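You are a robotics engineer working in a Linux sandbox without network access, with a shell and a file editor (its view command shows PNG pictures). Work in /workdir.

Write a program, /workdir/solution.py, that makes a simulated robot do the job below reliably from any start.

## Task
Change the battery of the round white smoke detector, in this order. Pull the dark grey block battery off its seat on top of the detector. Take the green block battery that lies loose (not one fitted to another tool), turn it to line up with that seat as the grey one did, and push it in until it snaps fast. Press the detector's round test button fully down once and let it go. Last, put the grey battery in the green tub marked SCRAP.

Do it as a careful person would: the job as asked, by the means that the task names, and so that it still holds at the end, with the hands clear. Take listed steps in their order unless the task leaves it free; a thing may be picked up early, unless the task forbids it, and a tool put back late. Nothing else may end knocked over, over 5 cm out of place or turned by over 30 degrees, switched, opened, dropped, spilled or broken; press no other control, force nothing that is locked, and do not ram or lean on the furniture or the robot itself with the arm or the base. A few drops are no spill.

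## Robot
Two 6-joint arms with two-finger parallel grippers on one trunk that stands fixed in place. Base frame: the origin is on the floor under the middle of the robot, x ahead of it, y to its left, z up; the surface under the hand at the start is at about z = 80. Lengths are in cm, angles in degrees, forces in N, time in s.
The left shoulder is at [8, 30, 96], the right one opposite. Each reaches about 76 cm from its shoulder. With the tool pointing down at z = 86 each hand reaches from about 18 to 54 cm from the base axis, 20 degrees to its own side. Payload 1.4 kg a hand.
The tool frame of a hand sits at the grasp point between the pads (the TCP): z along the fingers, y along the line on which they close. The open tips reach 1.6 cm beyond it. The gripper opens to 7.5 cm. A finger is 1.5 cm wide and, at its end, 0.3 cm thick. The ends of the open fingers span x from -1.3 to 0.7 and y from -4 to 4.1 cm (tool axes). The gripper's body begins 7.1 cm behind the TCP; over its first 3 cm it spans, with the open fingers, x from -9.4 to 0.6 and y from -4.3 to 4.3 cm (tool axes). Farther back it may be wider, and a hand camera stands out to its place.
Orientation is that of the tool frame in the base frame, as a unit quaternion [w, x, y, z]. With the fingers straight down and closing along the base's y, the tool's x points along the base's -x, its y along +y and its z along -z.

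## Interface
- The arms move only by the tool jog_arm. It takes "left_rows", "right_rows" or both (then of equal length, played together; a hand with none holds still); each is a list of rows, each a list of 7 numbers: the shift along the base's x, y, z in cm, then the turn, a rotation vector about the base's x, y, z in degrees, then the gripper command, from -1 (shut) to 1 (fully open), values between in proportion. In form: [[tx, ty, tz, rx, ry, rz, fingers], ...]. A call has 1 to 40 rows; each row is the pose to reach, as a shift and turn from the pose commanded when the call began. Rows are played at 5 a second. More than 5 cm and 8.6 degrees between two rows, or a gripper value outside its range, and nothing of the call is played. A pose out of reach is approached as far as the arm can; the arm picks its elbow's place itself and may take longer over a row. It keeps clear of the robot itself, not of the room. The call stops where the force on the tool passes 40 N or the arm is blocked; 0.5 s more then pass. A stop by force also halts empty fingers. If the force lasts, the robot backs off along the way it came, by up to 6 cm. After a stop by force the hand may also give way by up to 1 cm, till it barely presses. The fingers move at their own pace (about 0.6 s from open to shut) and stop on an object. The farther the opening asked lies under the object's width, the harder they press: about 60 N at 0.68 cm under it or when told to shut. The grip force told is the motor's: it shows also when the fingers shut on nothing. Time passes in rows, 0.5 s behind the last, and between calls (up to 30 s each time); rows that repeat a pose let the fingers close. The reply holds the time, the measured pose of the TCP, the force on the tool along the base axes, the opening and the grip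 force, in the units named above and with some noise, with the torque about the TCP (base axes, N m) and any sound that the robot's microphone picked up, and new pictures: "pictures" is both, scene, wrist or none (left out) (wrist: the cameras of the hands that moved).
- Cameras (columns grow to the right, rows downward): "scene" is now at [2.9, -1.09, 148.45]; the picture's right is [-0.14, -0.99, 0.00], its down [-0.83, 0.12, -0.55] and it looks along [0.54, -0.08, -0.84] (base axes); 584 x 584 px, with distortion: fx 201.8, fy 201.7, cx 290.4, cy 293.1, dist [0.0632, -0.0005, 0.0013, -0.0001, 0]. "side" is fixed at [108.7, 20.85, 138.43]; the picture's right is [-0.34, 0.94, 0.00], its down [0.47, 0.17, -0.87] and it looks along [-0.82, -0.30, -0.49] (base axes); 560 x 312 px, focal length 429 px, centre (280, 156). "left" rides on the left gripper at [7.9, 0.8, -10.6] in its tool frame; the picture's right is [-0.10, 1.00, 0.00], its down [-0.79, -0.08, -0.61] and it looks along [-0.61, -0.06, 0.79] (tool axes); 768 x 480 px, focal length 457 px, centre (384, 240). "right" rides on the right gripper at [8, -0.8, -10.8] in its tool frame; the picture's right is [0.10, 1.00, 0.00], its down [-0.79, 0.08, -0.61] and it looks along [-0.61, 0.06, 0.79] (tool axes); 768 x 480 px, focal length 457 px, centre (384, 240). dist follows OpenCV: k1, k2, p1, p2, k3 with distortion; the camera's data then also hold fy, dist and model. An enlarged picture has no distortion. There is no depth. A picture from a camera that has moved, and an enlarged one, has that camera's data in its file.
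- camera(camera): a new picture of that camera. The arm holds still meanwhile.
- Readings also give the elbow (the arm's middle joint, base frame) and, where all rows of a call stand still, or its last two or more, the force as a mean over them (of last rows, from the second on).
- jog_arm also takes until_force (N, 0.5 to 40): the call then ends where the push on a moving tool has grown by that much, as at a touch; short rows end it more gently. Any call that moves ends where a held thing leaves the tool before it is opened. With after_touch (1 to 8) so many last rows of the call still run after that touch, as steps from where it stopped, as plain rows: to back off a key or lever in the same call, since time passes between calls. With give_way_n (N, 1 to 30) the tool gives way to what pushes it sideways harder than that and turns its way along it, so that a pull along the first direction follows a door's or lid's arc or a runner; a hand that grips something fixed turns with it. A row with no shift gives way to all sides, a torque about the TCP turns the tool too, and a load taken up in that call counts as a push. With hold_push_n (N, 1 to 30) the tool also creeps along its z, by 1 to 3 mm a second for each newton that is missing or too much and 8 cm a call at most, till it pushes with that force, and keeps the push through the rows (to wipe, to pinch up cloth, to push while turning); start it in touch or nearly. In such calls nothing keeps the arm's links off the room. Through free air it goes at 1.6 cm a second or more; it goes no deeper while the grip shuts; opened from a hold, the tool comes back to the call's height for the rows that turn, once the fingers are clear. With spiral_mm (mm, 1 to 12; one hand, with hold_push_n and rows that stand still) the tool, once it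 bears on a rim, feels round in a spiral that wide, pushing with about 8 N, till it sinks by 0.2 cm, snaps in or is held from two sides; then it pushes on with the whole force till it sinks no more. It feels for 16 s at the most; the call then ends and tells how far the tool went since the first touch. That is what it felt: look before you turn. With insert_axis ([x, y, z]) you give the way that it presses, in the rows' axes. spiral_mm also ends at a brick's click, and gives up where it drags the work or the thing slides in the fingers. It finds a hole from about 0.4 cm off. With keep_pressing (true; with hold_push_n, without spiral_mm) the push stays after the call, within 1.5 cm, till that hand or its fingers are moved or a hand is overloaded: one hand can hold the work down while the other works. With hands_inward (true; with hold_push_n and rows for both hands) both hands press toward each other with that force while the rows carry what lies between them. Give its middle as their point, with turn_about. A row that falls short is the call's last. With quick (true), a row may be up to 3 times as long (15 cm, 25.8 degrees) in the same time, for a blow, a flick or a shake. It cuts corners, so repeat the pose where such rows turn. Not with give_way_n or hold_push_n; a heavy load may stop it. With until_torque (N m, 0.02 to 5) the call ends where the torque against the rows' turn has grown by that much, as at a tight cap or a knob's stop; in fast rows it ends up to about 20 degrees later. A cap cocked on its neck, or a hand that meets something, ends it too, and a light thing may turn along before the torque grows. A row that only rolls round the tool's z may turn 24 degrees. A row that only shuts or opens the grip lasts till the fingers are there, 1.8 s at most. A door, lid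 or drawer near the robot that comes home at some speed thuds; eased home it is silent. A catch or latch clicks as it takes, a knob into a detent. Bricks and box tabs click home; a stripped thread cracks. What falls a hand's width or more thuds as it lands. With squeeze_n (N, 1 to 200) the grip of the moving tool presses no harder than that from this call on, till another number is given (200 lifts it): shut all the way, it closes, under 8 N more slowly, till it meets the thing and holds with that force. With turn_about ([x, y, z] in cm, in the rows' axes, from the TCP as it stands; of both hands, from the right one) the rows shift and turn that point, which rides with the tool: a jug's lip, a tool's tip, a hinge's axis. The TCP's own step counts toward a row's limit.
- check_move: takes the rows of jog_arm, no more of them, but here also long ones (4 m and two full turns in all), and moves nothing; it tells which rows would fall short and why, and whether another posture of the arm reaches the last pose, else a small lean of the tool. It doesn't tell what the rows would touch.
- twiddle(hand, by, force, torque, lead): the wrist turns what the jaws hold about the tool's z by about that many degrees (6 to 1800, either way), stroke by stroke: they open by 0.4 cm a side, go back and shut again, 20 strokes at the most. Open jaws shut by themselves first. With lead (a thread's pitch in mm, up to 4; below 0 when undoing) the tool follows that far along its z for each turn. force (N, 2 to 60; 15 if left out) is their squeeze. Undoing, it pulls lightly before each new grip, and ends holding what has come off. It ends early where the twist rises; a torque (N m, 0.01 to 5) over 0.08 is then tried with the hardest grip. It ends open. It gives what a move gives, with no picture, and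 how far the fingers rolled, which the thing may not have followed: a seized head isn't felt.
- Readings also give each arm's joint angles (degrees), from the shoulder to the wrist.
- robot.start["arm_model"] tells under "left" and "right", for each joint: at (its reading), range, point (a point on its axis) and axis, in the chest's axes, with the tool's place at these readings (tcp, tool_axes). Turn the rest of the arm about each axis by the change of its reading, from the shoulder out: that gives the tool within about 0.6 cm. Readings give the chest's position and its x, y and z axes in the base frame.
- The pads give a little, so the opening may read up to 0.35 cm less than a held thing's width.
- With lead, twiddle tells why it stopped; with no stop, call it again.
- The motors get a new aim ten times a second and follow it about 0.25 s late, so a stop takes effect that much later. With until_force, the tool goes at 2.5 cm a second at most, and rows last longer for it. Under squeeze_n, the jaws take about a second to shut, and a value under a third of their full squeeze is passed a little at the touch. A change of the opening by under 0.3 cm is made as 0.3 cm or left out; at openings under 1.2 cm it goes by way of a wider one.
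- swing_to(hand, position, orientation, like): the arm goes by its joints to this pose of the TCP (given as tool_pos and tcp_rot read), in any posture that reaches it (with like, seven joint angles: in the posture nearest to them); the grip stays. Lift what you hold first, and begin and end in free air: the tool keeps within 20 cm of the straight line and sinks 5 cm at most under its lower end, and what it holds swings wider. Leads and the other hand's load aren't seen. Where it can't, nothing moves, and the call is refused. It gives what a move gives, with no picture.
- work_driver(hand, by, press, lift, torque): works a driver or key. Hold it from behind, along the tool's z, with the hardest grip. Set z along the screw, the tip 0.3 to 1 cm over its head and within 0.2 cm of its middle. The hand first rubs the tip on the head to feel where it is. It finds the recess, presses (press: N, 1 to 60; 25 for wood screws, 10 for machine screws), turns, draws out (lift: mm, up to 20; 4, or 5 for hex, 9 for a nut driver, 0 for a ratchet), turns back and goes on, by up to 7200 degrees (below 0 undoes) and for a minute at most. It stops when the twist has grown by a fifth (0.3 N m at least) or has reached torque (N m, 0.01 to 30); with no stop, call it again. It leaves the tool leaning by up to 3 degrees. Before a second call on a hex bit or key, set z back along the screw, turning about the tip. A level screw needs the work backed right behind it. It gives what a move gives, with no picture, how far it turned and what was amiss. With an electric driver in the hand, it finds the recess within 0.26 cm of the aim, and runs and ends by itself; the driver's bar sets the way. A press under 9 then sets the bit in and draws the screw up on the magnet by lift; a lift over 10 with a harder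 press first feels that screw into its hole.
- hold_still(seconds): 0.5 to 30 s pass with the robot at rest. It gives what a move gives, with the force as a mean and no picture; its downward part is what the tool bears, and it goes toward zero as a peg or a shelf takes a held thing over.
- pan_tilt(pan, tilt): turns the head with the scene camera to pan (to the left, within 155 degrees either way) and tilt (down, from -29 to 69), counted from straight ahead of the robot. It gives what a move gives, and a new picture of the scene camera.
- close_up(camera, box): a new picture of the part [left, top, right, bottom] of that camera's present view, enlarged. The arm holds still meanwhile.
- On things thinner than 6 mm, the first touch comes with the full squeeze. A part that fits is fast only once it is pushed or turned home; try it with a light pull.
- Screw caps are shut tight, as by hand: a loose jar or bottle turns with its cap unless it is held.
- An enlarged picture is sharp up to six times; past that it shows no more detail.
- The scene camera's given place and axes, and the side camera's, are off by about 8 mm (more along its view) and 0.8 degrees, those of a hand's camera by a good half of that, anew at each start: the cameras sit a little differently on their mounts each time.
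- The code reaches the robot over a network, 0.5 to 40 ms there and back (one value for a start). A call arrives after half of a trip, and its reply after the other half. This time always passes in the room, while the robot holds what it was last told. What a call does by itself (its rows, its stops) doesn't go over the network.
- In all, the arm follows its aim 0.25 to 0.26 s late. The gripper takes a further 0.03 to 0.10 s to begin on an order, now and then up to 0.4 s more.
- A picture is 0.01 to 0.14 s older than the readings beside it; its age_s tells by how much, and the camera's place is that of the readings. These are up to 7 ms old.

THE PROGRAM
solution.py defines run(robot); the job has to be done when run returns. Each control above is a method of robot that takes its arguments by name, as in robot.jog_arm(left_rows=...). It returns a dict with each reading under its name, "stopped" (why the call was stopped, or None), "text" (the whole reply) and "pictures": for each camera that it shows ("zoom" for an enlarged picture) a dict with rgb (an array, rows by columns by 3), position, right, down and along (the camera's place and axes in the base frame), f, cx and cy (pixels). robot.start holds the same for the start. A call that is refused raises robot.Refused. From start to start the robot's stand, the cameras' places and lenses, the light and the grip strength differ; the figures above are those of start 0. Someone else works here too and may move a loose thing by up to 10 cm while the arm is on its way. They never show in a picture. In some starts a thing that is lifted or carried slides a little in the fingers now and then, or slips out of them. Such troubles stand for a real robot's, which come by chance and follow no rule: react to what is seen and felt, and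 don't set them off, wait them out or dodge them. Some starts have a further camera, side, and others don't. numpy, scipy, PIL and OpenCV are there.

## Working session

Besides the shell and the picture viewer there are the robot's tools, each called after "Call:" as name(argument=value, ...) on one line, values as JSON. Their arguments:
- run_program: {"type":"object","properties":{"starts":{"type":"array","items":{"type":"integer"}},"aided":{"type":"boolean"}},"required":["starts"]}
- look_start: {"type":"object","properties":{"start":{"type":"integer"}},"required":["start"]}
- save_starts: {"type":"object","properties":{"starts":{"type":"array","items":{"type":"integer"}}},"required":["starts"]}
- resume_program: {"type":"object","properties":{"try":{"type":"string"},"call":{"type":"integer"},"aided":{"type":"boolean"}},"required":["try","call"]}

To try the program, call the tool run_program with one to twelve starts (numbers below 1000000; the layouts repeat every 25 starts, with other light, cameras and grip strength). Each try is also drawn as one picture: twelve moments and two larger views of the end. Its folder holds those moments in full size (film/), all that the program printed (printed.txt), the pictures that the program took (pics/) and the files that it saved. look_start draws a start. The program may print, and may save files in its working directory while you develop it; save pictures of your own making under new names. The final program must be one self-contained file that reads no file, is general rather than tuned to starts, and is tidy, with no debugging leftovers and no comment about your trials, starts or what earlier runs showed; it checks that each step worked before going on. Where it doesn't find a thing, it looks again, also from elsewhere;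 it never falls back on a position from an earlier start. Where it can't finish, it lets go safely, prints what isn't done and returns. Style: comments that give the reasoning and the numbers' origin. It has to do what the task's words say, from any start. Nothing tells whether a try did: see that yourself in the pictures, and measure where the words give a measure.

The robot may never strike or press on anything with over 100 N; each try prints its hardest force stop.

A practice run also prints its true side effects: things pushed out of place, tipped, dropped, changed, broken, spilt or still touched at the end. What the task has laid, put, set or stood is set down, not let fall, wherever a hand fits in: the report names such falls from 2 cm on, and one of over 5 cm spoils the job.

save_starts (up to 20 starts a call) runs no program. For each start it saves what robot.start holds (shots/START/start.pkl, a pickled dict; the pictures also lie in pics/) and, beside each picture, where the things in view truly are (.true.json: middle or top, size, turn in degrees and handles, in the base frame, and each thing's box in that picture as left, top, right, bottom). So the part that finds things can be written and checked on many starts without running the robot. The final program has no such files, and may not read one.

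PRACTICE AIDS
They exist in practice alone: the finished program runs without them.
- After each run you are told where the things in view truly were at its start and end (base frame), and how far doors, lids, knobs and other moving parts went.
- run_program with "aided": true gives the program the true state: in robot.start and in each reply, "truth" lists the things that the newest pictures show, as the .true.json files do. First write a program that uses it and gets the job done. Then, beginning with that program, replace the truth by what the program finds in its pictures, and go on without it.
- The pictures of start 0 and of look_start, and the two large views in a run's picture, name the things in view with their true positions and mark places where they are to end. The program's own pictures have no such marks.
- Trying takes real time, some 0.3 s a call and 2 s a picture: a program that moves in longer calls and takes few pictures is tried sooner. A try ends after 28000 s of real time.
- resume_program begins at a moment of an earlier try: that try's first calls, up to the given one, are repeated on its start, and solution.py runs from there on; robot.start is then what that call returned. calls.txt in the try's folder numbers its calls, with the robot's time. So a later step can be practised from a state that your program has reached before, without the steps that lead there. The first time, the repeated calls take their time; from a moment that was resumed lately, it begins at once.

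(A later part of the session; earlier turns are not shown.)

```bash
cd /workdir; ls dev; ls runs | tail -12; cat dev/lg.sh; wc -l dev/p*.py
```

```text
__pycache__
ana1.py
ana2.py
ana3.py
build.sh
cal1.py
cal2.py
cal3.py
dbg.py
ed.py
exp_drop.py
exp_lag.py
exp_lag2.py
exp_r.py
exp_resume10.py
exp_tol.py
exp_tubdrop.py
fits.pkl
hold_search.py
kin.py
lg.sh
lib.py
mont.py
mot.py
normal.py
off.py
p1_vision.py
p1b_scene.py
p2_arm.py
p3_job.py
plot.py
scen.py
sol.py
sol_v1.py
sol_v3.py
sol_v4.py
sol_v5.py
sol_v6.py
stats.py
t1.py
t10.py
t11.py
t12.py
t13.py
t14.py
t15.py
t16.py
t17.py
t18.py
t2.py
t3.py
t4.py
t5.py
t6.py
t7.py
t8.py
t9.py
vis.py
wrap.py
061_start90
061_start91
061_start92
061_start93
062_start82
062_start83
062_start84
062_start85
062_start86
062_start87
062_start88
062_start89
#!/bin/sh
# lg.sh run [from] [n] : condensed log
grep -v -e mount -e let_go -e 'above' -e '] fit_new' -e '] press_button' -e oriented -e 'locate grey battery 0.[0-7].*\[6[67]' /workdir/runs/$1/log.txt | sed 's/ battery//; s/  */ /g' | cut -c1-${4:-190} | tail -n +${2:-1} | head -${3:-50}
  421 dev/p1_vision.py
  239 dev/p1b_scene.py
  300 dev/p2_arm.py
  709 dev/p3_job.py
   12 dev/plot.py
 1681 total
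```

```bash
cd /workdir; cat dev/p3_job.py
```

```text
# -------------------------------------------------------------------------------------- grasps

# axis, sign: the battery's axis along which the fingers close; pitch: as in pitched().
Way = namedtuple("Way", "axis sign pitch")
HANDY = 22            # the pitch at which the arms reach farthest and the camera is well clear
PLAY = 1.4            # the fingers open this much wider than the battery: still clear of the button
# The hand's bulk beside its fingers: the underside of its body, and of its camera's case. The
# body's far edge gets 1.5 cm more, as that is how much it dips if the hand is a few degrees off.
BULK = np.array([(x, y, -7.1) for x in range(-7, 2, 2) for y in range(-6, 7, 3)]
                + [(-10.5, y, -5.3) for y in range(-6, 7, 2)]
                + [(9.5, y, -9.0) for y in (-3, 0, 3)])


def pitched(pitch):
    """Fingers down, their tips swung ahead by this angle."""
    return turn(-pitch * LEFT) @ DOWN


def by_tip(tip, axes):
    return Pose(tip - TIP * axes[:, 2], axes)


def touching(point, axes):
    """The shut hand with the lower edge of its leaning tips on a point."""
    return Pose(point - axes @ FINGER[3], axes)


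def on_top_of(battery, axes):
    return touching(battery.p + extent(battery, UP) * UP, axes)


def bearing(tool):
    """Which way a hand faces, whatever its pitch; 0 is ahead."""
    return np.degrees(np.arctan2(-tool.R[0, 1], tool.R[1, 1]))


def both_fingers(opening):
    """Points all over the fingers, in the tool's axes."""
    vertices = np.r_[FINGER, FINGER_ROOT]
    points = np.linspace(vertices[:, None], vertices, 7).reshape(-1, 3)
    return np.concatenate([finger_points(points, side, opening) for side in (-1, 1)])


def grasp_on(battery, way):
    """The tool's pose round a battery: the pads on its middle, the tips 4 mm off the ground."""
    across = way.sign * battery.R[:, way.axis]
    ahead = unit(np.cross(across, UP))
    lowest_corner = 0.6 * abs(np.sin(np.radians(way.pitch)))
    tip = (0.01 * way.pitch, 0, 0.4 + lowest_corner - extent(squared(battery, UP), UP))
    return (Pose(battery.p, np.c_[ahead, across, np.cross(ahead, across)])
            @ by_tip(np.array(tip), pitched(way.pitch)))


def opening_for(way):
    return 2 * BATTERY[way.axis] + PLAY


def ways_round(battery):
    """All grasps on a battery, handiest first: across its width, with the hand facing ahead."""
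    ways = [Way(axis, sign, pitch) for axis in range(3) if abs(battery.R[2, axis]) < 0.6
            for sign in (1, -1) for pitch in (HANDY, 30, 40, 10, 0, -15, -30)]
    return sorted(ways, key=lambda way: abs(bearing(grasp_on(battery, way)))
                  + 2 * abs(way.pitch - HANDY) + 30 * (way.axis == 0))


def roomiest(options, margin):
    """The first option that leaves the joints 5 degrees to spare, else the roomiest, else None."""
    chosen, most = None, -1
    for option in options:
        spare = margin(option)
        if spare >= 5:
            return option
        if spare > most:
            chosen, most = option, spare
    return chosen


def reachable(options, margin):
    chosen = roomiest(options, margin)
    if chosen is None:
        raise Setback("no posture of the arm reaches there")
    return chosen


# ----------------------------------------------------------------------------------------- job

PIN_FORCE = 14.0      # the battery holds with about 5 N, and has 2.6 times the pin's leverage
SNAP_FORCE = 20.0     # it snaps in at 12 to 15 N
BUTTON_FORCE = 10.0   # the button bottoms at under 5 N
DRAG_FORCE = 5.0      # well over the 2 N by which the joints' friction makes a push waver
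RIM_LIFT = 10.0       # takes a battery over the tub's rim with 3 cm to spare
SETBACKS = 14
WORKPLACE = corners(np.array([16.0, 42.0, 1.0])) + (48, 0, BENCH)      # all that the arms reach


class Job:
    def __init__(self, robot):
        self.link = Link(robot)
        self.arms = self.left, self.right = Arm(self.link, "left"), Arm(self.link, "right")
        self.head, self.scene = Head(self.link), Scene()
        self.front = None                      # the bench surely reaches this far toward the robot
        self.snapped = self.pressed = self.scrapped = False

    # Looking

    def survey(self):
        """Find everything anew with the head's camera, and what that misses with the hands'."""
        for arm in self.arms:
            self.retire(arm)
        wide = self.head.look(WORKPLACE)
        for thing in (DETECTOR, SCRAP, OLD, NEW):
            if not (self.scene.find(thing, wide, self.head.look)
                    or thing is OLD and self.peer_into_tub()
                    or any(self.seek(arm, thing) for arm in self.arms)):
                raise Setback(f"{thing.name} is not to be seen")
        for arm in self.arms:
            arm.aligned = False
        if self.front is None:                 # things are not stood at the very edge of a bench
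            self.front = self.scene[DETECTOR].p[0] - RADIUS - 2.5

    def seek(self, arm, thing):
        """Look over an arm's half of the bench, from nearer and steeper than the head can."""
        self.travel(arm, Pose((36, 20 * arm.side, BENCH + 19), pitched(0)))
        found = self.scene.find(thing, arm.look(WORKPLACE), arm.look)
        self.retire(arm)
        return found

    def peer_into_tub(self):
        """With the hand turned sideways, its camera sees all the floor and three of the rims."""
        arm = self.right
        poses = [level(self.scene[SCRAP].p, yaw) @ Pose((-6.5, 0, 9.5), pitched(pitch))
                 for yaw in (-90, 90, -60, 60) for pitch in (-10, -20)]
        self.travel(arm, reachable(poses, arm.margin))
        found = self.scene.find_in_tub(self.see_tub(arm))
        self.retire(arm)
        return found

    def see_detector(self, arm, around=None):
        """Find the detector; as it stands level, that also shows how the hand truly leans."""
        view, known = arm.look_past_load(around), self.scene[DETECTOR]
        for thing in BATTERIES:
            if thing is not arm.held and apart(self.scene[thing].p, known.p) < RADIUS:
                view.hide(self.scene[thing].points(corners(BATTERY + 0.2)))
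        fit = locate(view, DETECTOR, known, ROUGH if arm.aligned else VAGUE, 3.5)
        # Had it been turned by a slot or two, only its lamp and button would show that.
        view = view.reduced(known.p, 1.5 * DETECTOR.detail)
        shares = [refine(view, DETECTOR, fit.pose @ level((0, 0, 0), yaw), NEAR).share
                  for yaw in (0, -30, -15, 15, 30)]
        if fit.share < GOOD or max(shares) > shares[0] + 0.05:
            raise Setback("the detector is not where it was")
        if arm.aligned:                        # from then on a change means that it was nudged
            known = level((*fit.pose.p[:2], BENCH), heading(fit.pose.R))
        arm.align(fit.pose, known)
        self.scene[DETECTOR] = known

    def see_tub(self, arm):
        """Find the tub, which stands level too; gives the view, set right by that."""
        view = arm.look_past_load()
        fit = locate(view, SCRAP, self.scene[SCRAP], (1.5, 1.5, 1, 3, 3, 3), 4)
        if fit.share < GOOD:
            raise Setback("the tub is not where it was")
        self.scene[SCRAP] = level((*fit.pose.p[:2], BENCH + TUB[2]), heading(fit.pose.R))
        arm.align(fit.pose, self.scene[SCRAP])
        view.camera = self.scene[SCRAP] @ fit.pose.inverse() @ view.camera
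        return view

    def see_battery(self, arm, thing, spread, radius):
        def is_likely(fit, share):
            return (fit.share > share and has_colour(view, thing, fit.pose)
                    and (in_tub or fit.shown * fit.share > 0.95
                         or fit.shown > 0.5 and self.scene.is_resting(fit.pose)))

        view, known = arm.look(), self.scene[thing]
        sought, in_tub = self.scene.masked(view, thing, known.p), self.scene.in_tub(known.p)
        if in_tub and not view.shows(view.project(known.p)):   # from low down the wall may hide it
            return
        fit = locate(view, sought, known, spread, radius)
        if not is_likely(fit, SURE):           # it may lie on another face, or lean on something
            fits = [locate(view, sought, known @ stance, TUMBLED, 3.5) for stance in STANCES]
            fits = [other for other in fits if is_likely(other, GOOD + 0.1 if in_tub else SURE)]
            if is_likely(fit, GOOD + 0.1):
                fits.append(fit._replace(share=fit.share + 0.08))
            if not fits:
                raise Setback(f"{thing.name} is not where it was")
            fit = best(fits)
        # Glare on its top can cost a battery its far edge, and so a few degrees of tilt.
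        lying = squared(fit.pose, UP)
        seen = lying if np.linalg.norm((lying - fit.pose)[3:]) < 6 else fit.pose
        if in_tub:                             # too little of the rim shows here to steer by that
            seen = self.scene.grounded(view, thing, fit.pose)
            self.scene[SCRAP] = self.scene[SCRAP].shifted((seen.p - known.p) * [1, 1, 0])
        self.scene[thing] = seen
        if not seen.is_near(known, 2.2, 12):
            self.scene.note(view, thing, seen)
            del arm.tried[-1:]                 # that pose was not at fault
            raise Surprise(f"{thing.name} lies otherwise than expected")

    # Moving with an empty hand

    def travel(self, arm, pose, opening=OPEN):
        """Up, across while the fingers are set, and down; their tips pass 2 cm over the tub."""
        now, height = arm.pose(), BENCH + 11
        if now.p[2] < height - 1.5:
            arm.via(now.raised(height - now.p[2]))
        arm.opening = opening
        if pose.p[2] < height - 1.5:
            arm.via(pose.raised(height - pose.p[2]), 4)
        arm.go(pose, 3)

    def retire(self, arm):
        """Park a hand high and outside, where it hides nothing of the bench from the head."""
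        park = level((33, 40 * arm.side, BENCH + 20), 10 * arm.side) @ Pose(R=pitched(10))
        if np.linalg.norm(park.p - arm.pose().p) > 5:
            self.travel(arm, park)
            # Friction leaves it up to 0.5 cm and 1 degree behind; more, and the aim is miscounted.
            if not arm.aim.is_near(arm.reading(), 0.8, 2):
                arm.aim = arm.reading()

    def first_look(self, arm):
        """See the detector from behind and above, where its slots, lamp and button all show.

        The hand may yet be 3 cm and 8 degrees off; if the near slots are cut off, it backs away.
        """
        def look_from(back, height):
            aside, yaws = (2, (0, -15, -30)) if arm is self.left else (-4, (15, 25, 40))
            spot = self.scene[DETECTOR].p + (-back, aside, TOP + height)
            poses = [Pose(spot, turn(yaw * UP) @ pitched(pitch))
                     for pitch in (25, 35) for yaw in yaws]
            self.travel(arm, reachable(poses, arm.margin))
            self.see_detector(arm)

        try:
            look_from(8.5, 6.5)
        except Setback:
            look_from(13, 8)

    def call_up(self, arm):
        """Give one arm the bench to itself, with its readings checked."""
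        self.retire(self.right if arm is self.left else self.left)
        if not arm.aligned:
            self.first_look(arm)

    # Handling a battery

    def room(self, arm, thing, battery, tool, lift=5.0, drag=0.0):
        """What a hand at a battery has to spare, in degrees of the joints; 2 mm count as 5.

        On the bench, its camera must also see the battery as it comes down.
        """
        if any(tool.is_near(other, 2, 5) for other in arm.tried):
            return -np.inf
        opening = 0.0 if drag else 2 * extent(battery, tool.R[:, 1]) + PLAY
        hand = tool.points(np.r_[both_fingers(opening), BULK])
        if self.scene.in_tub(battery.p):
            gap = room_in_tub(self.scene[SCRAP].local(hand)).min() / 3     # it is seen from afar
        else:
            eye = tool.raised(2).points(arm.whole.camera.p)
            sight = np.concatenate(np.linspace(eye, battery.points(corners(0.6 * BATTERY)))[:-6])
            gap = min(self.scene.gap(np.r_[hand, sight], thing), hand[:, 2].min() - BENCH)
        return 25 * gap if gap < -0.1 else min(25 * gap, arm.margin(tool, drag, lift))

    def way_to_take(self, arm, thing, battery, handiest=None):
        """A grasp that also lifts a battery over the tub's rim; or None.

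        In the tub, fingers that lean back would come down on other scrap with their broad fronts.
        """
        ways = [way for way in ways_round(battery)[:handiest]
                if way.pitch >= 0 or not self.scene.in_tub(battery.p)]
        return roomiest(ways, lambda way: self.room(arm, thing, battery, grasp_on(battery, way),
                                                    lift=RIM_LIFT))

    def come_over(self, arm, thing, tool_at, opening):
        """Stop above the tool's pose at a battery, and see where that battery truly lies."""
        arm.tried.append(tool_at(self.scene[thing]))
        if self.scene.in_tub(self.scene[thing].p):
            self.travel(arm, arm.tried[-1] @ Pose((-1.5, 0, -9)))
            self.see_battery(arm, thing, ROUGH, 2)
            arm.opening = opening
            arm.settle(tool_at(self.scene[thing]).raised(7.5), 0.2)    # the tips just over the rim
        else:
            self.call_up(arm)
            self.travel(arm, tool_at(self.scene[thing]).raised(4.5), opening)
            self.see_battery(arm, thing, ROUGH, 3.5)

    def approach(self, arm, thing, way):
        """Come down to just over a battery with the fingers set, and take a last look."""
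        arm.opening = opening_for(way)
        arm.settle(grasp_on(self.scene[thing], way).raised(2.2), 0.2, 1.5)
        self.see_battery(arm, thing, NEAR, 1.5)

    def close_on(self, arm, thing, way):
        width = 2 * BATTERY[way.axis]
        arm.settle(grasp_on(self.scene[thing], way), 0.12)
        grasp = squared(arm.pose().inverse() @ self.scene[thing], LEFT)
        arm.fingers(0.0)
        if not width - 0.45 < arm.width() < width + 0.2:       # the pads give up to 0.35 cm
            raise Setback(f"the fingers did not close properly on {thing.name}")
        arm.held, arm.grasp = thing, Pose(grasp.p * [1, 0, 1], grasp.R)    # the pads centre it
        arm.tried.clear()

    def pick(self, arm, thing, way):
        self.come_over(arm, thing, lambda battery: grasp_on(battery, way), opening_for(way))
        self.approach(arm, thing, way)
        self.close_on(arm, thing, way)

    def carry(self, arm, battery):
        """Bring the held battery over a pose: low, in case it slips, and not over the button."""
        now = arm.load()
        step = (battery - now) * [1, 1, 0, 1, 1, 1]
        length = np.linalg.norm(step[:3]) + 1e-9
        along = step[:3] / length
        beside = np.cross(UP, along) * np.sign(along[1])       # the side toward the robot
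        to_button = self.scene[DETECTOR].points(BUTTON) - now.p
        path = [now, now + step]
< truncated lines 317-383 >
...+ extent(turned, UP) * UP)
            rest = squared(place, UP)
            if (self.scene.gap(point, thing) > 4.4
                    and self.room(arm, thing, place, place @ grasp.inverse()) > 4
                    and self.way_to_take(taker, thing, rest, handiest=4)):
                return place
        return None

    def move_aside(self, thing):
        """Lay a battery on free bench; it is picked up first unless a hand holds it already."""
        holder = next((arm for arm in self.arms if arm.held), None)
        if holder:
            battery, grips = holder.load(), [(holder, None, holder.pose())]
        elif self.scene.in_tub(self.scene[thing].p):
            return self.drag_clear(thing)
        else:
            battery = self.scene[thing]
            grips = [(arm, way, grasp_on(battery, way))
                     for arm in self.arms for way in ways_round(battery)]
            grips = [grip for grip in grips if self.room(grip[0], thing, battery, grip[2]) > 2]
        plans = [(cost + 0.5 * rank, arm, way, tool.inverse() @ battery, turned)
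                 for rank, (arm, way, tool) in enumerate(grips)
                 for cost, turned in self.turnings(thing, battery, tool)]
        for _, arm, way, grasp, turned in sorted(plans, key=lambda plan: plan[0]):
            place = self.free_place(arm, thing, grasp, turned)
            if place:
                break
        else:
            if holder:
                raise Setback(f"there is no room to lay {thing.name} aside")
            return self.drag_clear(thing)
        if way:
            self.pick(arm, thing, way)
        self.carry(arm, place)
        self.set_down(arm, place)

    def drag_plan(self, thing):
        """An arm, the axes of its hand, and a shift that takes a battery to where it is freer."""
        def room(arm, axes, shift):
            stages = (battery.shifted(share * shift) for share in (0, 0.5, 1))
            return min(self.room(arm, thing, stage, on_top_of(stage, axes), 4, DRAG_FORCE)
                       for stage in stages)

        def gap(points):
            if scene.in_tub(battery.p):
                return room_in_tub(scene[SCRAP].local(points)).min()
            return scene.gap(points, thing)

        def merit(shift):                      # away from other things, and toward the robot
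            return min(gap(battery.p + shift), 6) - 0.4 * shift[0]

        scene, battery = self.scene, self.scene[thing]
        body = battery.points(corners(BATTERY))
        body = np.linspace(body[:, None], body, 5).reshape(-1, 3)
        shifts = [length * turn(yaw * UP) @ AHEAD for yaw in range(0, 360, 30) for length in (3, 5)]
        for shift in sorted(shifts, key=merit, reverse=True):
            gaps = [gap(body + share * shift) for share in np.linspace(0, 1, 8)]
            if battery.p[0] + shift[0] > self.front and min(gaps) > min(gaps[0], 1) - 0.1:
                plan = roomiest([(arm, turn(yaw * UP) @ pitched(pitch), shift)
                                 for pitch in (25, 35, 45, 10, 0)
                                 for yaw in (0, -20, 20, -40, 40, -60, 60, -90, 90)
                                 for arm in (self.right, self.left)], lambda plan: room(*plan))
                if plan:
                    return plan
        raise Setback(f"{thing.name} lies where the fingers cannot get at it")

    def drag_clear(self, thing):
        """Slide a battery that lies too near a wall, or too far off, under the shut finger tips."""
        arm, axes, shift = self.drag_plan(thing)
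        self.come_over(arm, thing, lambda battery: on_top_of(battery, axes), 0.0)
        arm.touch_down(on_top_of(self.scene[thing], axes), doubt=0.3)
        anchor = arm.reading()
        arm.push(anchor, DRAG_FORCE)
        # The arm gives about 2 cm before the battery begins to slide.
        arm.push(anchor.shifted(shift + 2 * unit(shift)), DRAG_FORCE, 0.5)
        arm.push(arm.reading(), 0)
        self.scene[thing] = self.scene[thing].shifted(shift)

    def take(self, arm, thing, suitable_way):
        """Pick a battery up, after laying it anew for as long as no grasp suits its next use."""
        for _ in range(6):                     # after a tumble it may need two rolls and two turns
            way = suitable_way()
            if way:
                return self.pick(arm, thing, way)
            self.move_aside(thing)
            self.survey()
        raise Setback(f"{thing.name} cannot be laid to suit the {arm.name} hand")

    # Step 1: the old battery comes off

    def pin_detector(self):
        """Press the shut right fingers on the detector's top, clear of button and battery.

        They lean by 45 degrees to come in from the right, under and beside the left hand.
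        """
        arm = self.right
        self.retire(self.left)
        self.first_look(arm)
        pins = [by_tip(np.array([-3.3, -0.5, TOP + 0.2]),
                       turn(45 * turn(azimuth * UP) @ -LEFT) @ turn(yaw * UP) @ DOWN)
                for azimuth, yaw in ((72, -5), (60, -5), (85, 5), (50, -15))]
        pin = reachable(pins, lambda pin: arm.margin(self.scene[DETECTOR] @ pin, PIN_FORCE))
        arm.opening = 0.0
        arm.go((self.scene[DETECTOR] @ pin).raised(5))
        arm.go((self.scene[DETECTOR] @ pin).raised(2), 1.5)
        self.see_detector(arm)
        arm.touch_down(self.scene[DETECTOR] @ pin)
        anchor = arm.reading()
        arm.push(anchor, PIN_FORCE)
        return anchor

    def pull_off(self, thing):
        """Pull a battery off the seat; it ends in the left hand, 2 cm over it."""
        arm, scene = self.left, self.scene
        in_detector = scene[DETECTOR].inverse() @ scene[thing]
        way = reachable([Way(1, sign, pitch) for pitch in (25, 30, 35, 40, 15) for sign in (1, -1)],
                        lambda way: arm.margin(grasp_on(scene[thing], way), lift=3))
        pinned = self.pin_detector()
        self.first_look(arm)
        scene[thing] = scene[DETECTOR] @ in_detector
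        self.approach(arm, thing, way)
        self.close_on(arm, thing, way)
        anchor, start = arm.reading(), arm.pose()
        self.link.sounds.clear()
        for pull in range(4, 17, 2):           # by small steps, as the hand leaps when it gives
            arm.push(anchor, -pull)
            if self.link.heard("pop") or arm.pose().p[2] > start.p[2] + 2:
                break
        else:
            raise Setback(f"{thing.name} does not come off")
        arm.go(start.raised(2.0))
        self.right.push(pinned, 0)
        self.right.via(self.right.pose().shifted((-1, -3, 4)))
        self.retire(self.right)
        self.right.aligned = False             # its readings were set right for a slanting hand

    def take_off_old(self):
        if self.scene.on_seat(OLD):
            self.pull_off(OLD)
        if self.left.held or apart(self.scene[OLD].p, self.scene[DETECTOR].p) < RADIUS + 2:
            self.move_aside(OLD)

    # Step 2: the new battery goes on

    def way_to_fit(self):
        """A grasp that takes the green battery as it lies and also pushes it home; or None."""
        arm, battery, seat = self.left, self.scene[NEW], self.scene.seat()
        if between(battery.R[:, 2], UP) > 10:
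            return None
        return roomiest(
            [Way(1, sign, pitch) for pitch in (HANDY, 30, 15, 40) for sign in (1, -1)],
            lambda way: min(self.room(arm, NEW, battery, grasp_on(battery, way)),
                            arm.margin(grasp_on(seat, way), SNAP_FORCE, lift=2)))

    def miss(self, arm):
        """How the held battery lies against the seat, from close-ups of both."""
        arm.see_load()
        body = corners(np.array([RADIUS, RADIUS, TOP / 2])) + TOP / 2 * UP
        self.see_detector(arm, self.scene[DETECTOR].points(body))
        return arm.load() - self.scene.seat()

    def push_home(self, arm):
        """Line the held battery up just over the seat, which grips within 4 mm, and push.

        The camera judges least well along its view, so further tries shift that way; first
        ahead, as a push draws the hand back a little.
        """
        def over_seat(height):
            ahead = (0, 0.15, 0, -0.15)[pushes % 4]
            return arm.holding(self.scene.seat().shifted((ahead, 0, height)))

        self.miss(arm)
        pushes = 0
        for _ in range(9):
            arm.settle(over_seat(0.8), 0.1, 0.5)
            if self.miss(arm)[2] < 0.1 and pushes:             # the detector has come up with it
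                return arm.touch_down(arm.holding(self.scene.seat()))
            arm.settle(over_seat(0.55), 0.08, 0.5)
            arm.go(over_seat(0.1), 0.3)
            miss = self.miss(arm)
            if np.linalg.norm(miss[:2]) < 0.3 + 0.05 * pushes and np.linalg.norm(miss[3:]) < 2.5:
                anchor, pushes = arm.reading(), pushes + 1
                self.link.sounds.clear()
                arm.push(anchor, SNAP_FORCE + pushes - 1)
                arm.push(anchor, 1)
                if self.link.heard("snap"):
                    return None
        raise Setback("the green battery does not snap fast")

    def is_fitted(self):
        askew = np.linalg.norm((self.scene[NEW] - self.scene.seat())[3:])
        return self.snapped and self.scene.on_seat(NEW) and askew < 6

    def fit_new(self):
        arm = self.left
        if self.is_fitted():
            return
        self.take_off_old()
        if self.snapped and self.scene.on_seat(NEW):
            self.pull_off(NEW)
        else:
            self.take(arm, NEW, self.way_to_fit)
        self.snapped = False
        self.carry(arm, self.scene.seat())
        self.push_home(arm)
        self.snapped = True
        self.release(arm)
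        self.see_detector(arm)
        self.scene[NEW] = self.scene.seat()
        self.see_battery(arm, NEW, NEAR, 1.5)
        if not self.is_fitted():
            raise Setback("the green battery does not sit in line with the seat")

    # Step 3: the test button

    def press_button(self):
        """One stroke from well above: the button is light, so any correction near it is a press."""
        arm, scene = self.left, self.scene
        if self.pressed:
            return

        def on_button(axes):
            return touching(scene[DETECTOR].points(BUTTON), axes)

        def is_down():
            self.see_detector(arm)
            tip = arm.pose().points(FINGER[3]) - scene[DETECTOR].points(BUTTON)
            return np.linalg.norm(tip[:2]) < 0.8 and tip[2] < -0.25    # it travels 4 mm

        self.call_up(arm)
        axes = reachable([turn(yaw * UP) @ pitched(pitch)
                          for yaw in (0, -20, 20, -40) for pitch in (25, 32, 40)],
                         lambda axes: arm.margin(on_button(axes), BUTTON_FORCE, lift=2))
        self.travel(arm, on_button(axes).shifted((-3, 0, 4.5)))
        self.see_detector(arm)
        arm.opening = 0.0
        arm.via(on_button(axes).raised(2.5))
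        self.link.sounds.clear()
        try:
            arm.settle(on_button(axes).raised(1.7), 0.2)
            arm.go(on_button(axes), 0.5)
            anchor = arm.reading()
            for force in (BUTTON_FORCE, 1.5 * BUTTON_FORCE):
                arm.push(anchor, force)
                self.pressed = self.link.heard("click") or is_down()
                if self.pressed:
                    break
            arm.push(anchor, 0)                # or the slanting aim would drag the detector along
            arm.via(on_button(axes).raised(4), 1.5)
        finally:
            self.pressed |= self.link.heard("click")           # whatever else, never a second time
        if not self.pressed:
            raise Setback("the button did not go down")

    # Step 4: the old battery goes in the tub

    def scrap_old(self):
        arm, scene = self.right, self.scene
        self.scrapped &= scene.in_tub(scene[OLD].p)
        if self.scrapped:
            return
        # One that has slipped into the tub is taken up again too, to be set down properly.
        self.take(arm, OLD, lambda: self.way_to_take(arm, OLD, scene[OLD]))
        # In the tub's axes, on the middle of its floor. A lower camera would meet the rim.
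        poses = [Pose(R=turn(yaw * UP) @ pitched(HANDY) @ arm.grasp.R)
                 for yaw in (0, 20, -20, 45, -45, 90, -90)]
        lying = reachable([pose.raised(TUB_FLOOR - TUB[2] + extent(pose, UP)) for pose in poses],
                          lambda pose: arm.margin(arm.holding(scene[SCRAP] @ pose), lift=RIM_LIFT))
        self.carry(arm, scene[SCRAP] @ lying.shifted(AHEAD))
        view = self.see_tub(arm)
        fingers = arm.holding(lying).points(both_fingers(arm.width() + PLAY))
        place = scene[SCRAP] @ lying.shifted(scene.free_floor(view, lying, fingers))
        over = arm.holding(place.raised(8.5))
        arm.via(over, 2)
        self.set_down(arm, place)
        self.scrapped = True
        arm.via(over)
        arm.via(Pose(over.p + (-3, 0, 2), pitched(10)))        # from here the camera sees that spot
        if scene.grey_in_tub(self.see_tub(arm)) is None:
            raise Setback("the grey battery does not show in the tub")

    # The whole

    def let_go(self):
        """Take any push off, and put a held battery back where it came from."""
        for arm in self.arms:
            if np.linalg.norm(arm.aim.p - arm.reading().p) > 1.5:
                arm.command(arm.reading())
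        for arm in self.arms:
            if not arm.held:
                if arm.opening == 0 and arm.width() > 1:
                    arm.fingers(min(arm.width() + PLAY, OPEN))
            elif np.linalg.norm(self.scene[arm.held].p - arm.load().p) < 0.5:
                self.release(arm)
            else:
                self.carry(arm, self.scene[arm.held])
                self.set_down(arm, self.scene[arm.held])

    def work(self):
        steps = [("pull off the grey battery", self.take_off_old),
                 ("snap in the green battery", self.fit_new),
                 ("press the test button", self.press_button),
                 ("put the grey battery in the tub", self.scrap_old)]
        surveyed, setbacks = False, 0
        while steps and setbacks < SETBACKS:
            try:
                self.let_go()
                if not surveyed:
                    self.survey()
                    surveyed = True
                steps[0][1]()
                print("done:", steps.pop(0)[0])
            except (Setback, ValueError, cv2.error) as setback:    # the last two: a useless picture
                print("setback:", setback)
                surveyed, setbacks = surveyed and isinstance(setback, Surprise), setbacks + 1
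        try:
            self.let_go()
            for arm in self.arms:
                self.retire(arm)
        except Setback as setback:
            print("setback:", setback)
        for name, _ in steps:
            print("NOT DONE:", name)


def run(robot):
    Job(robot).work()
```

```bash
cd /workdir; sed -n 312,390p dev/p3_job.py
```

```text
        length = np.linalg.norm(step[:3]) + 1e-9
        along = step[:3] / length
        beside = np.cross(UP, along) * np.sign(along[1])       # the side toward the robot
        to_button = self.scene[DETECTOR].points(BUTTON) - now.p
        path = [now, now + step]
        if 0 < to_button @ along < length and abs(to_button @ beside) < 3.7:
            shares = np.clip((to_button @ along + np.array([-2.5, 2.5])) / length, 0, 1)
            shift = (to_button @ beside + 3.7) * beside
            path[1:1] = [(now + share * step).shifted(shift) for share in shares]
        swept = np.concatenate([(start + share * (end - start)).points(corners(BATTERY))
                                for start, end in zip(path, path[1:])
                                for share in np.linspace(0, 1, 16)])
        # It may slide down by 1.5 cm in the fingers; the tub would be dragged along unfelt.
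        clear = 3.0 if self.scene.in_tub(now.p) or self.scene.in_tub(battery.p) else 1.5
        lift = max(BENCH + clear - swept[:, 2].min(), 0)
        while self.scene.gap(swept + lift * UP, arm.held) < clear:
            lift += 0.2
        for waypoint in path[0 if lift > 0.3 else 1:-1]:
            arm.via(arm.holding(waypoint.raised(lift)), 1.5)
        arm.go(arm.holding(path[-1].raised(lift)))

    def release(self, arm):
        """Open the fingers where they are, and lift them clear."""
        resting = arm.pose()
        self.scene[arm.held], arm.held = squared(arm.load(), UP), None
        arm.command(arm.reading().raised(-0.2))        # or the hand would drop as it lets go
        arm.fingers(min(arm.width() + PLAY, OPEN))
        arm.via(resting.raised(3), 1.0)

    def set_down(self, arm, battery):
        arm.touch_down(arm.holding(battery), doubt=1.5)
        self.release(arm)

    def disorder(self, battery):
        """How far the green battery lies from fitting; each roll that it needs outweighs any turn.

        The left hand swings farthest when it faces right, and then brings the left side up.
        """
        ahead, _, top = squared(battery, UP).R.T
        if top[2] > 0.5:
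            return between(ahead, self.scene.seat().R[:, 0])
        if top[2] > -0.5:
            return 200 + between(top, LEFT)
        return 400 + min(between(ahead, AHEAD), between(ahead, -AHEAD))

    def turnings(self, thing, battery, tool):
        """How a grasp may turn a battery before letting go of it, each with a cost in degrees.

        The hand can also swing the green one by 70 degrees about the pads, from where it tips
        onto its next face; but not so far as to stand it on end.
        """
        flat = squared(battery, UP)
        pivot = flat.R @ battery.R.T @ tool.R[:, 1]
        for roll in (0, 70, -70) if thing is NEW and flat.R[2, 2] < 0.5 else (0,):
            swing = turn(roll * pivot)
            too_low = between(swing @ tool.R[:, 2], -UP) > 47          # its bulk meets the bench
            if too_low or roll and abs((swing @ flat.R)[2, 0]) > 0.5:
                continue
            for yaw in range(-150, 151, 15):
                turned = Pose(R=turn(yaw * UP) @ swing @ flat.R)
                if abs(bearing(tool) + yaw) < 120:             # the wrist turns no farther
                    yield 0.1 * abs(yaw) + (self.disorder(turned) if thing is NEW else 0), turned

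    def free_place(self, arm, thing, grasp, turned):
        """Where this arm can lay a battery so turned, for the arm that needs it next; or None."""
        detector = self.scene[DETECTOR].p
        # The grey one waits between detector and tub, the green one where the left arm is freest.
        taker, liked = (self.right, (-5, -10, 0)) if thing is OLD else (self.left, (-8, 14, 0))
        points = [np.array([self.front + x, detector[1] + y, BENCH])
                  for x in range(0, 10, 3) for y in range(-16, 21, 3)]
        for point in sorted(points, key=lambda point: apart(point, detector + liked)):
            place = turned.shifted(point + extent(turned, UP) * UP)
            rest = squared(place, UP)
            if (self.scene.gap(point, thing) > 4.4
                    and self.room(arm, thing, place, place @ grasp.inverse()) > 4
                    and self.way_to_take(taker, thing, rest, handiest=4)):
                return place
        return None
```

```bash
cd /workdir; cat dev/p1b_scene.py
```

```text
# --------------------------------------------------------------------------------------- scene

STANCES = Pose(), Pose(R=turn(90 * AHEAD)), Pose(R=turn(90 * LEFT))   # flat, on its side, on end
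FLIPS = [Pose(R=turn(180 * axis)) for axis in (0 * UP, UP, AHEAD, LEFT)]   # all of one outline
DRUM = np.concatenate([ring(height * UP, RADIUS, 12)[:, 0] for height in (0, TOP)])
CELL = 0.2                               # of the map of the tub's floor
VAGUE = (2, 2, 2, 3, 3, 4)               # how far a pose may be off, from head to hand
ROUGH = (1, 1, 1, 2.5, 2.5, 4)           # ... once that hand's readings have been set right
NEAR = (0.3, 0.3, 0.3, 1.5, 1.5, 2)      # ... at a further look from nearly the same place
TUMBLED = (1, 1, 1, 15, 15, 15)          # ... and where a battery may lean on something


def tone(view, thing, battery, channel):
    """A channel's value on a battery, away from its edges and the print along its middle.

    Glare can bleach the green one's whole top, so there the deepest quarter counts.
    """
    pixels = view.project(battery.points(corners(0.55 * BATTERY)))
    return np.percentile(view.sample(channel, pixels[None]), 25 if thing is NEW else 50)


def has_colour(view, thing, battery):
    """The green battery reads 0.4 to 0.8, the tub 0.3, the grey one about 0, copper under -0.2."""
    greenness = -tone(view, thing, battery, "green")
    return greenness > 0.25 if thing is NEW else -0.12 < greenness < 0.15


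def stands_out(view, thing, battery):
    """Whether a battery has its colour, and differs from most of what lies around it."""
    outside = corners(BATTERY + [1.0, 1.0, 0.0])
    pixels = view.project(battery.points(np.r_[outside, outside * [0, 1, 1], outside * [1, 0, 1]]))
    around = view.sample(thing.channel, pixels[None])[0, view.shows(pixels)]
    return (len(around) >= len(pixels) / 2 and has_colour(view, thing, battery)
            and np.percentile(around, 40) - tone(view, thing, battery, thing.channel) > 0.2)


def top_strip(view, battery, half_length, half_width):
    """The strip along a battery's top that bears its print, as if seen from straight above."""
    x, y = np.meshgrid(*(np.arange(-half, half, 0.05) for half in (half_length, half_width)))
    points = np.dstack([x, y, np.full_like(x, BATTERY[2])])
    return view.sample("light", view.project(battery.points(points)))


def nearest_flip(battery, other):
    return max((battery @ flip for flip in FLIPS), key=lambda pose: np.sum(pose.R * other.R))


def room_in_tub(points):
    """How far points, in the tub's axes, keep inside its walls or else above its rim."""
    return np.maximum(np.min((INSIDE - np.abs(points))[..., :2], -1), points[..., 2] - TUB[2])


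class Scene(dict):
    """The newest pose of each thing, and the means to find it in a view from above."""

    lettering = None                      # the grey battery's print, as it read on the seat

    def seat(self):
        return self[DETECTOR] @ SEAT

    def on_seat(self, thing):
        return np.linalg.norm(self[thing].p - self.seat().p) < 0.8

    def in_tub(self, point):
        return np.all(np.abs(self[SCRAP].local(point)[:2]) < TUB[:2])

    def is_resting(self, battery):
        """Whether a battery reaches down to the bench or the detector; wrong fits tend to float."""
        support = TOP if apart(battery.p, self[DETECTOR].p) < RADIUS + 1.5 else 0.0
        return -0.9 < battery.p[2] - extent(battery, UP) - BENCH < support + 0.9

    def gap(self, points, moving):
        """The least room between these points and the things that stand still."""
        gaps = []
        for top, radius in ((TOP * UP, RADIUS), (BUTTON, BUTTON_RADIUS)):
            top = self[DETECTOR].points(top)
            gaps.append(np.maximum(apart(points, top) - radius, points[..., 2] - top[2]))
        for thing, half in ((SCRAP, TUB), (OLD, BATTERY), (NEW, BATTERY)):
            if thing is not moving:
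                gaps.append(np.max(np.abs(self[thing].local(points)) - half, -1))
        return np.min(gaps)

    def masked(self, view, thing, point):
        """Leave out of a view what may hide a battery at this point; gives what to seek there."""
        if self.in_tub(point):                 # on that dark floor only its colour sets it off
            view.hide(self[SCRAP].points(corners(INSIDE)[1::2]), all_but=True)
            return thing._replace(channel="colour")
        view.hide(self[SCRAP].points(corners(TUB)))            # no edge shows against it either
        outward = (point - self[DETECTOR].p) * [1, 1, 0]
        if np.linalg.norm(outward) > RADIUS and outward @ (view.camera.p - point) < 0:
            view.hide(self[DETECTOR].points(DRUM))
        return thing

    # On the bench

    def grounded(self, view, thing, pose):
        """Slide a pose along the line of sight till it rests on detector, tub floor or bench."""
        rest, height = squared(pose, UP).R, TUB[2] if thing is SCRAP else 0.0
        if thing in BATTERIES:
            height = extent(Pose(R=rest), UP) + TUB_FLOOR * self.in_tub(pose.p)
            on_top = view.at_height(pose.p, BENCH + TOP + height)
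            if apart(on_top, self[DETECTOR].p) < RADIUS - 0.7:
                return Pose(on_top, rest)
        return Pose(view.at_height(pose.p, BENCH + height), rest)

    def guesses(self, view, thing, point):
        """The ways in which a thing may rest where this point is seen."""
        if thing is DETECTOR:                  # its slots repeat every 15 degrees
            poses = [level(point, yaw) for yaw in range(-6, 7, 3)]
        elif thing is SCRAP:
            poses = [level(point, yaw) for yaw in range(-90, 90, 6)]
        else:
            poses = [level(point, yaw) @ stance for yaw in range(-90, 90, 10) for stance in STANCES]
        return [self.grounded(view, thing, pose) for pose in poses]

    def fit_near(self, view, thing, point):
        """The best fit of a thing near a point, in whichever way it may rest."""
        def fit(guesses, radius):
            reduced = view.reduced(point, 1.5 * thing.detail)
            return best(refine(reduced, thing, squared(pose, UP), (1.5, 1.5, 1.5, 1, 1, 5))
                        for pose in search(view, thing, guesses, radius)[:5])

        guesses = self.guesses(view, thing, point)
        if thing in BATTERIES:
            self.masked(view, thing, point)
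        else:              # the camera may be 3 cm off along its view, which shows in large things
            sight = unit(point - view.camera.p)
            guesses = [guess.shifted(1.5 * k * sight) for guess in guesses for k in range(-2, 3)]
        found = fit(guesses, 3)
        if thing is DETECTOR:
            found = fit([found.pose @ level((0, 0, 0), yaw) for yaw in range(0, 360, 15)], 0.3)
        if thing in BATTERIES:                 # at the search's edge a wrong stance may have won
            found = best([found, fit(self.guesses(view, thing, found.pose.p), 1.5)])
            if GOOD < found.share < SURE:
                found = locate(view, thing, found.pose, TUMBLED, 1)
        return found._replace(pose=self.grounded(view, thing, found.pose))

    def candidates(self, thing, wide):
        """Where a thing may be: where it last was, then all over the bench, likeliest first."""
        if thing in self:
            yield self[thing].p
        elif thing is OLD:
            yield self.seat().p
        if thing in BATTERIES:
            wide.hide(self[SCRAP].points(corners(TUB)))
        places = [np.array([x, y, BENCH]) for x in (38, 49, 60) for y in range(-44, 45, 11)]
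        guesses = [guess for place in places for guess in self.guesses(wide, thing, place)]
        for pose in search(wide, thing, guesses, 7):
            pose = self.grounded(wide, thing, pose)
            if thing not in BATTERIES or stands_out(wide, thing, pose):
                yield pose.p

    def find(self, thing, wide, close_up):
        """Seek a thing in a wide view, and check up to six places in close-ups."""
        tried = []
        for point in self.candidates(thing, wide):
            if len(tried) == 6:
                break
            if any(apart(point, other) < 2 for other in tried):
                continue
            tried.append(point)
            view = close_up(point + corners(np.array([11.0, 15.0, 1.0])))
            fit = self.fit_near(view, thing, point)
            if thing not in BATTERIES:
                found = fit.shown * fit.share > GOOD + 0.1
            else:                              # a mere gap between two blocks has two of its edges
                found = fit.shown > 0.5 and fit.share > SURE and stands_out(view, thing, fit.pose)
            if found:
                self.note(view, thing, fit.pose)
                return True
        return False

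    def note(self, view, thing, pose):
        self[thing] = self.oriented(view, pose) if thing is NEW else pose
        if thing is OLD and self.lettering is None and self.on_seat(OLD):
            self.lettering = top_strip(view, nearest_flip(pose, self.seat()), 1.75, 0.4)

    def oriented(self, view, battery):
        """Tell the green battery's top and front by its print, which is like the grey one's.

        The print matches by about 0.95, read backwards by 0.75; a blank face lacks its contrast.
        So a face that is out of sight counts 0.3, and the way it lay before has a small lead.
        """
        def match(pose):
            if self.lettering is None or unit(view.camera.p - pose.p) @ pose.R[:, 2] < 0.35:
                return 0.3
            strip = top_strip(view, pose, 2.1, 0.7)
            contrast = min(2.5 * strip.std() / self.lettering.std(), 1)
            return contrast * cv2.matchTemplate(strip, self.lettering, cv2.TM_CCOEFF_NORMED).max()

        as_before = nearest_flip(battery, self.get(NEW, self.seat()))
        poses = [as_before @ flip for flip in FLIPS]
        return poses[np.argmax(np.array([match(pose) for pose in poses]) + [0.08, 0, 0, 0])]

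    # In the tub

    def floor(self, view, channel, hidden):
        """A map of the tub's floor: its cells in the tub's axes, and how a channel reads there."""
        x, y = np.meshgrid(*(np.arange(-half, half, CELL) for half in INSIDE[:2]), indexing="ij")
        # The scrap is about 1.6 cm thick, so it is traced at half that height.
        cells = np.dstack([x, y, np.full_like(x, TUB_FLOOR + 0.8 - TUB[2])])
        pixels = view.project(self[SCRAP].points(cells))
        self.masked(view, OLD, self[SCRAP].p)
        return cells, np.where(view.shows(pixels), view.sample(channel, pixels), hidden)

    def grey_in_tub(self, view):
        """Where the tub's floor shows a grey patch as wide as a battery is thick; or None."""
        cells, colour = self.floor(view, "colour", COLOURED)
        colour = cv2.blur(colour, (int(2 * BATTERY[2] / CELL),) * 2)
        greyest = colour < min(colour.min() + 0.05, COLOURED / 2)
        return self[SCRAP].points(np.median(cells[greyest], 0)) if greyest.any() else None

    def find_in_tub(self, view):
        """Find how the grey battery lies in the tub, where it may lean on other scrap."""
        point = self.grey_in_tub(view)
        if point is None:
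            return False
        sought = self.masked(view, OLD, point)
        guesses = [level(point, yaw) @ stance for yaw in range(-90, 90, 10) for stance in STANCES]
        starts = search(view, sought, guesses, 2)[:4]
        fit = best(locate(view, sought, pose, TUMBLED, 1) for pose in starts)
        self[OLD] = self.grounded(view, OLD, fit.pose)         # the pads will set it straight
        return True

    def free_floor(self, view, battery, fingers):
        """How to shift a battery from the tub's middle to where the floor has most room.

        Its pose and the fingers' points, which keep 6 mm from the walls, are in the tub's axes.
        """
        cells, green = self.floor(view, "green", 0.0)
        shifts, bare = cells * [1, 1, 0], green < 0
        footprint = np.array([extent(battery, LEFT) + 0.6, extent(battery, AHEAD) + 0.3])
        window = tuple(np.round(2 * footprint / CELL).astype(int) | 1)
        room = cv2.blur(bare.astype(np.float32), window, borderType=cv2.BORDER_CONSTANT)
        body = shifts[:, :, None] + np.r_[fingers, battery.points(corners(BATTERY))]
        room[room_in_tub(body).min(-1) < 0.6] = -1
        return shifts.reshape(-1, 3)[np.argmax(room - 0.005 * np.linalg.norm(shifts, axis=2))]
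```

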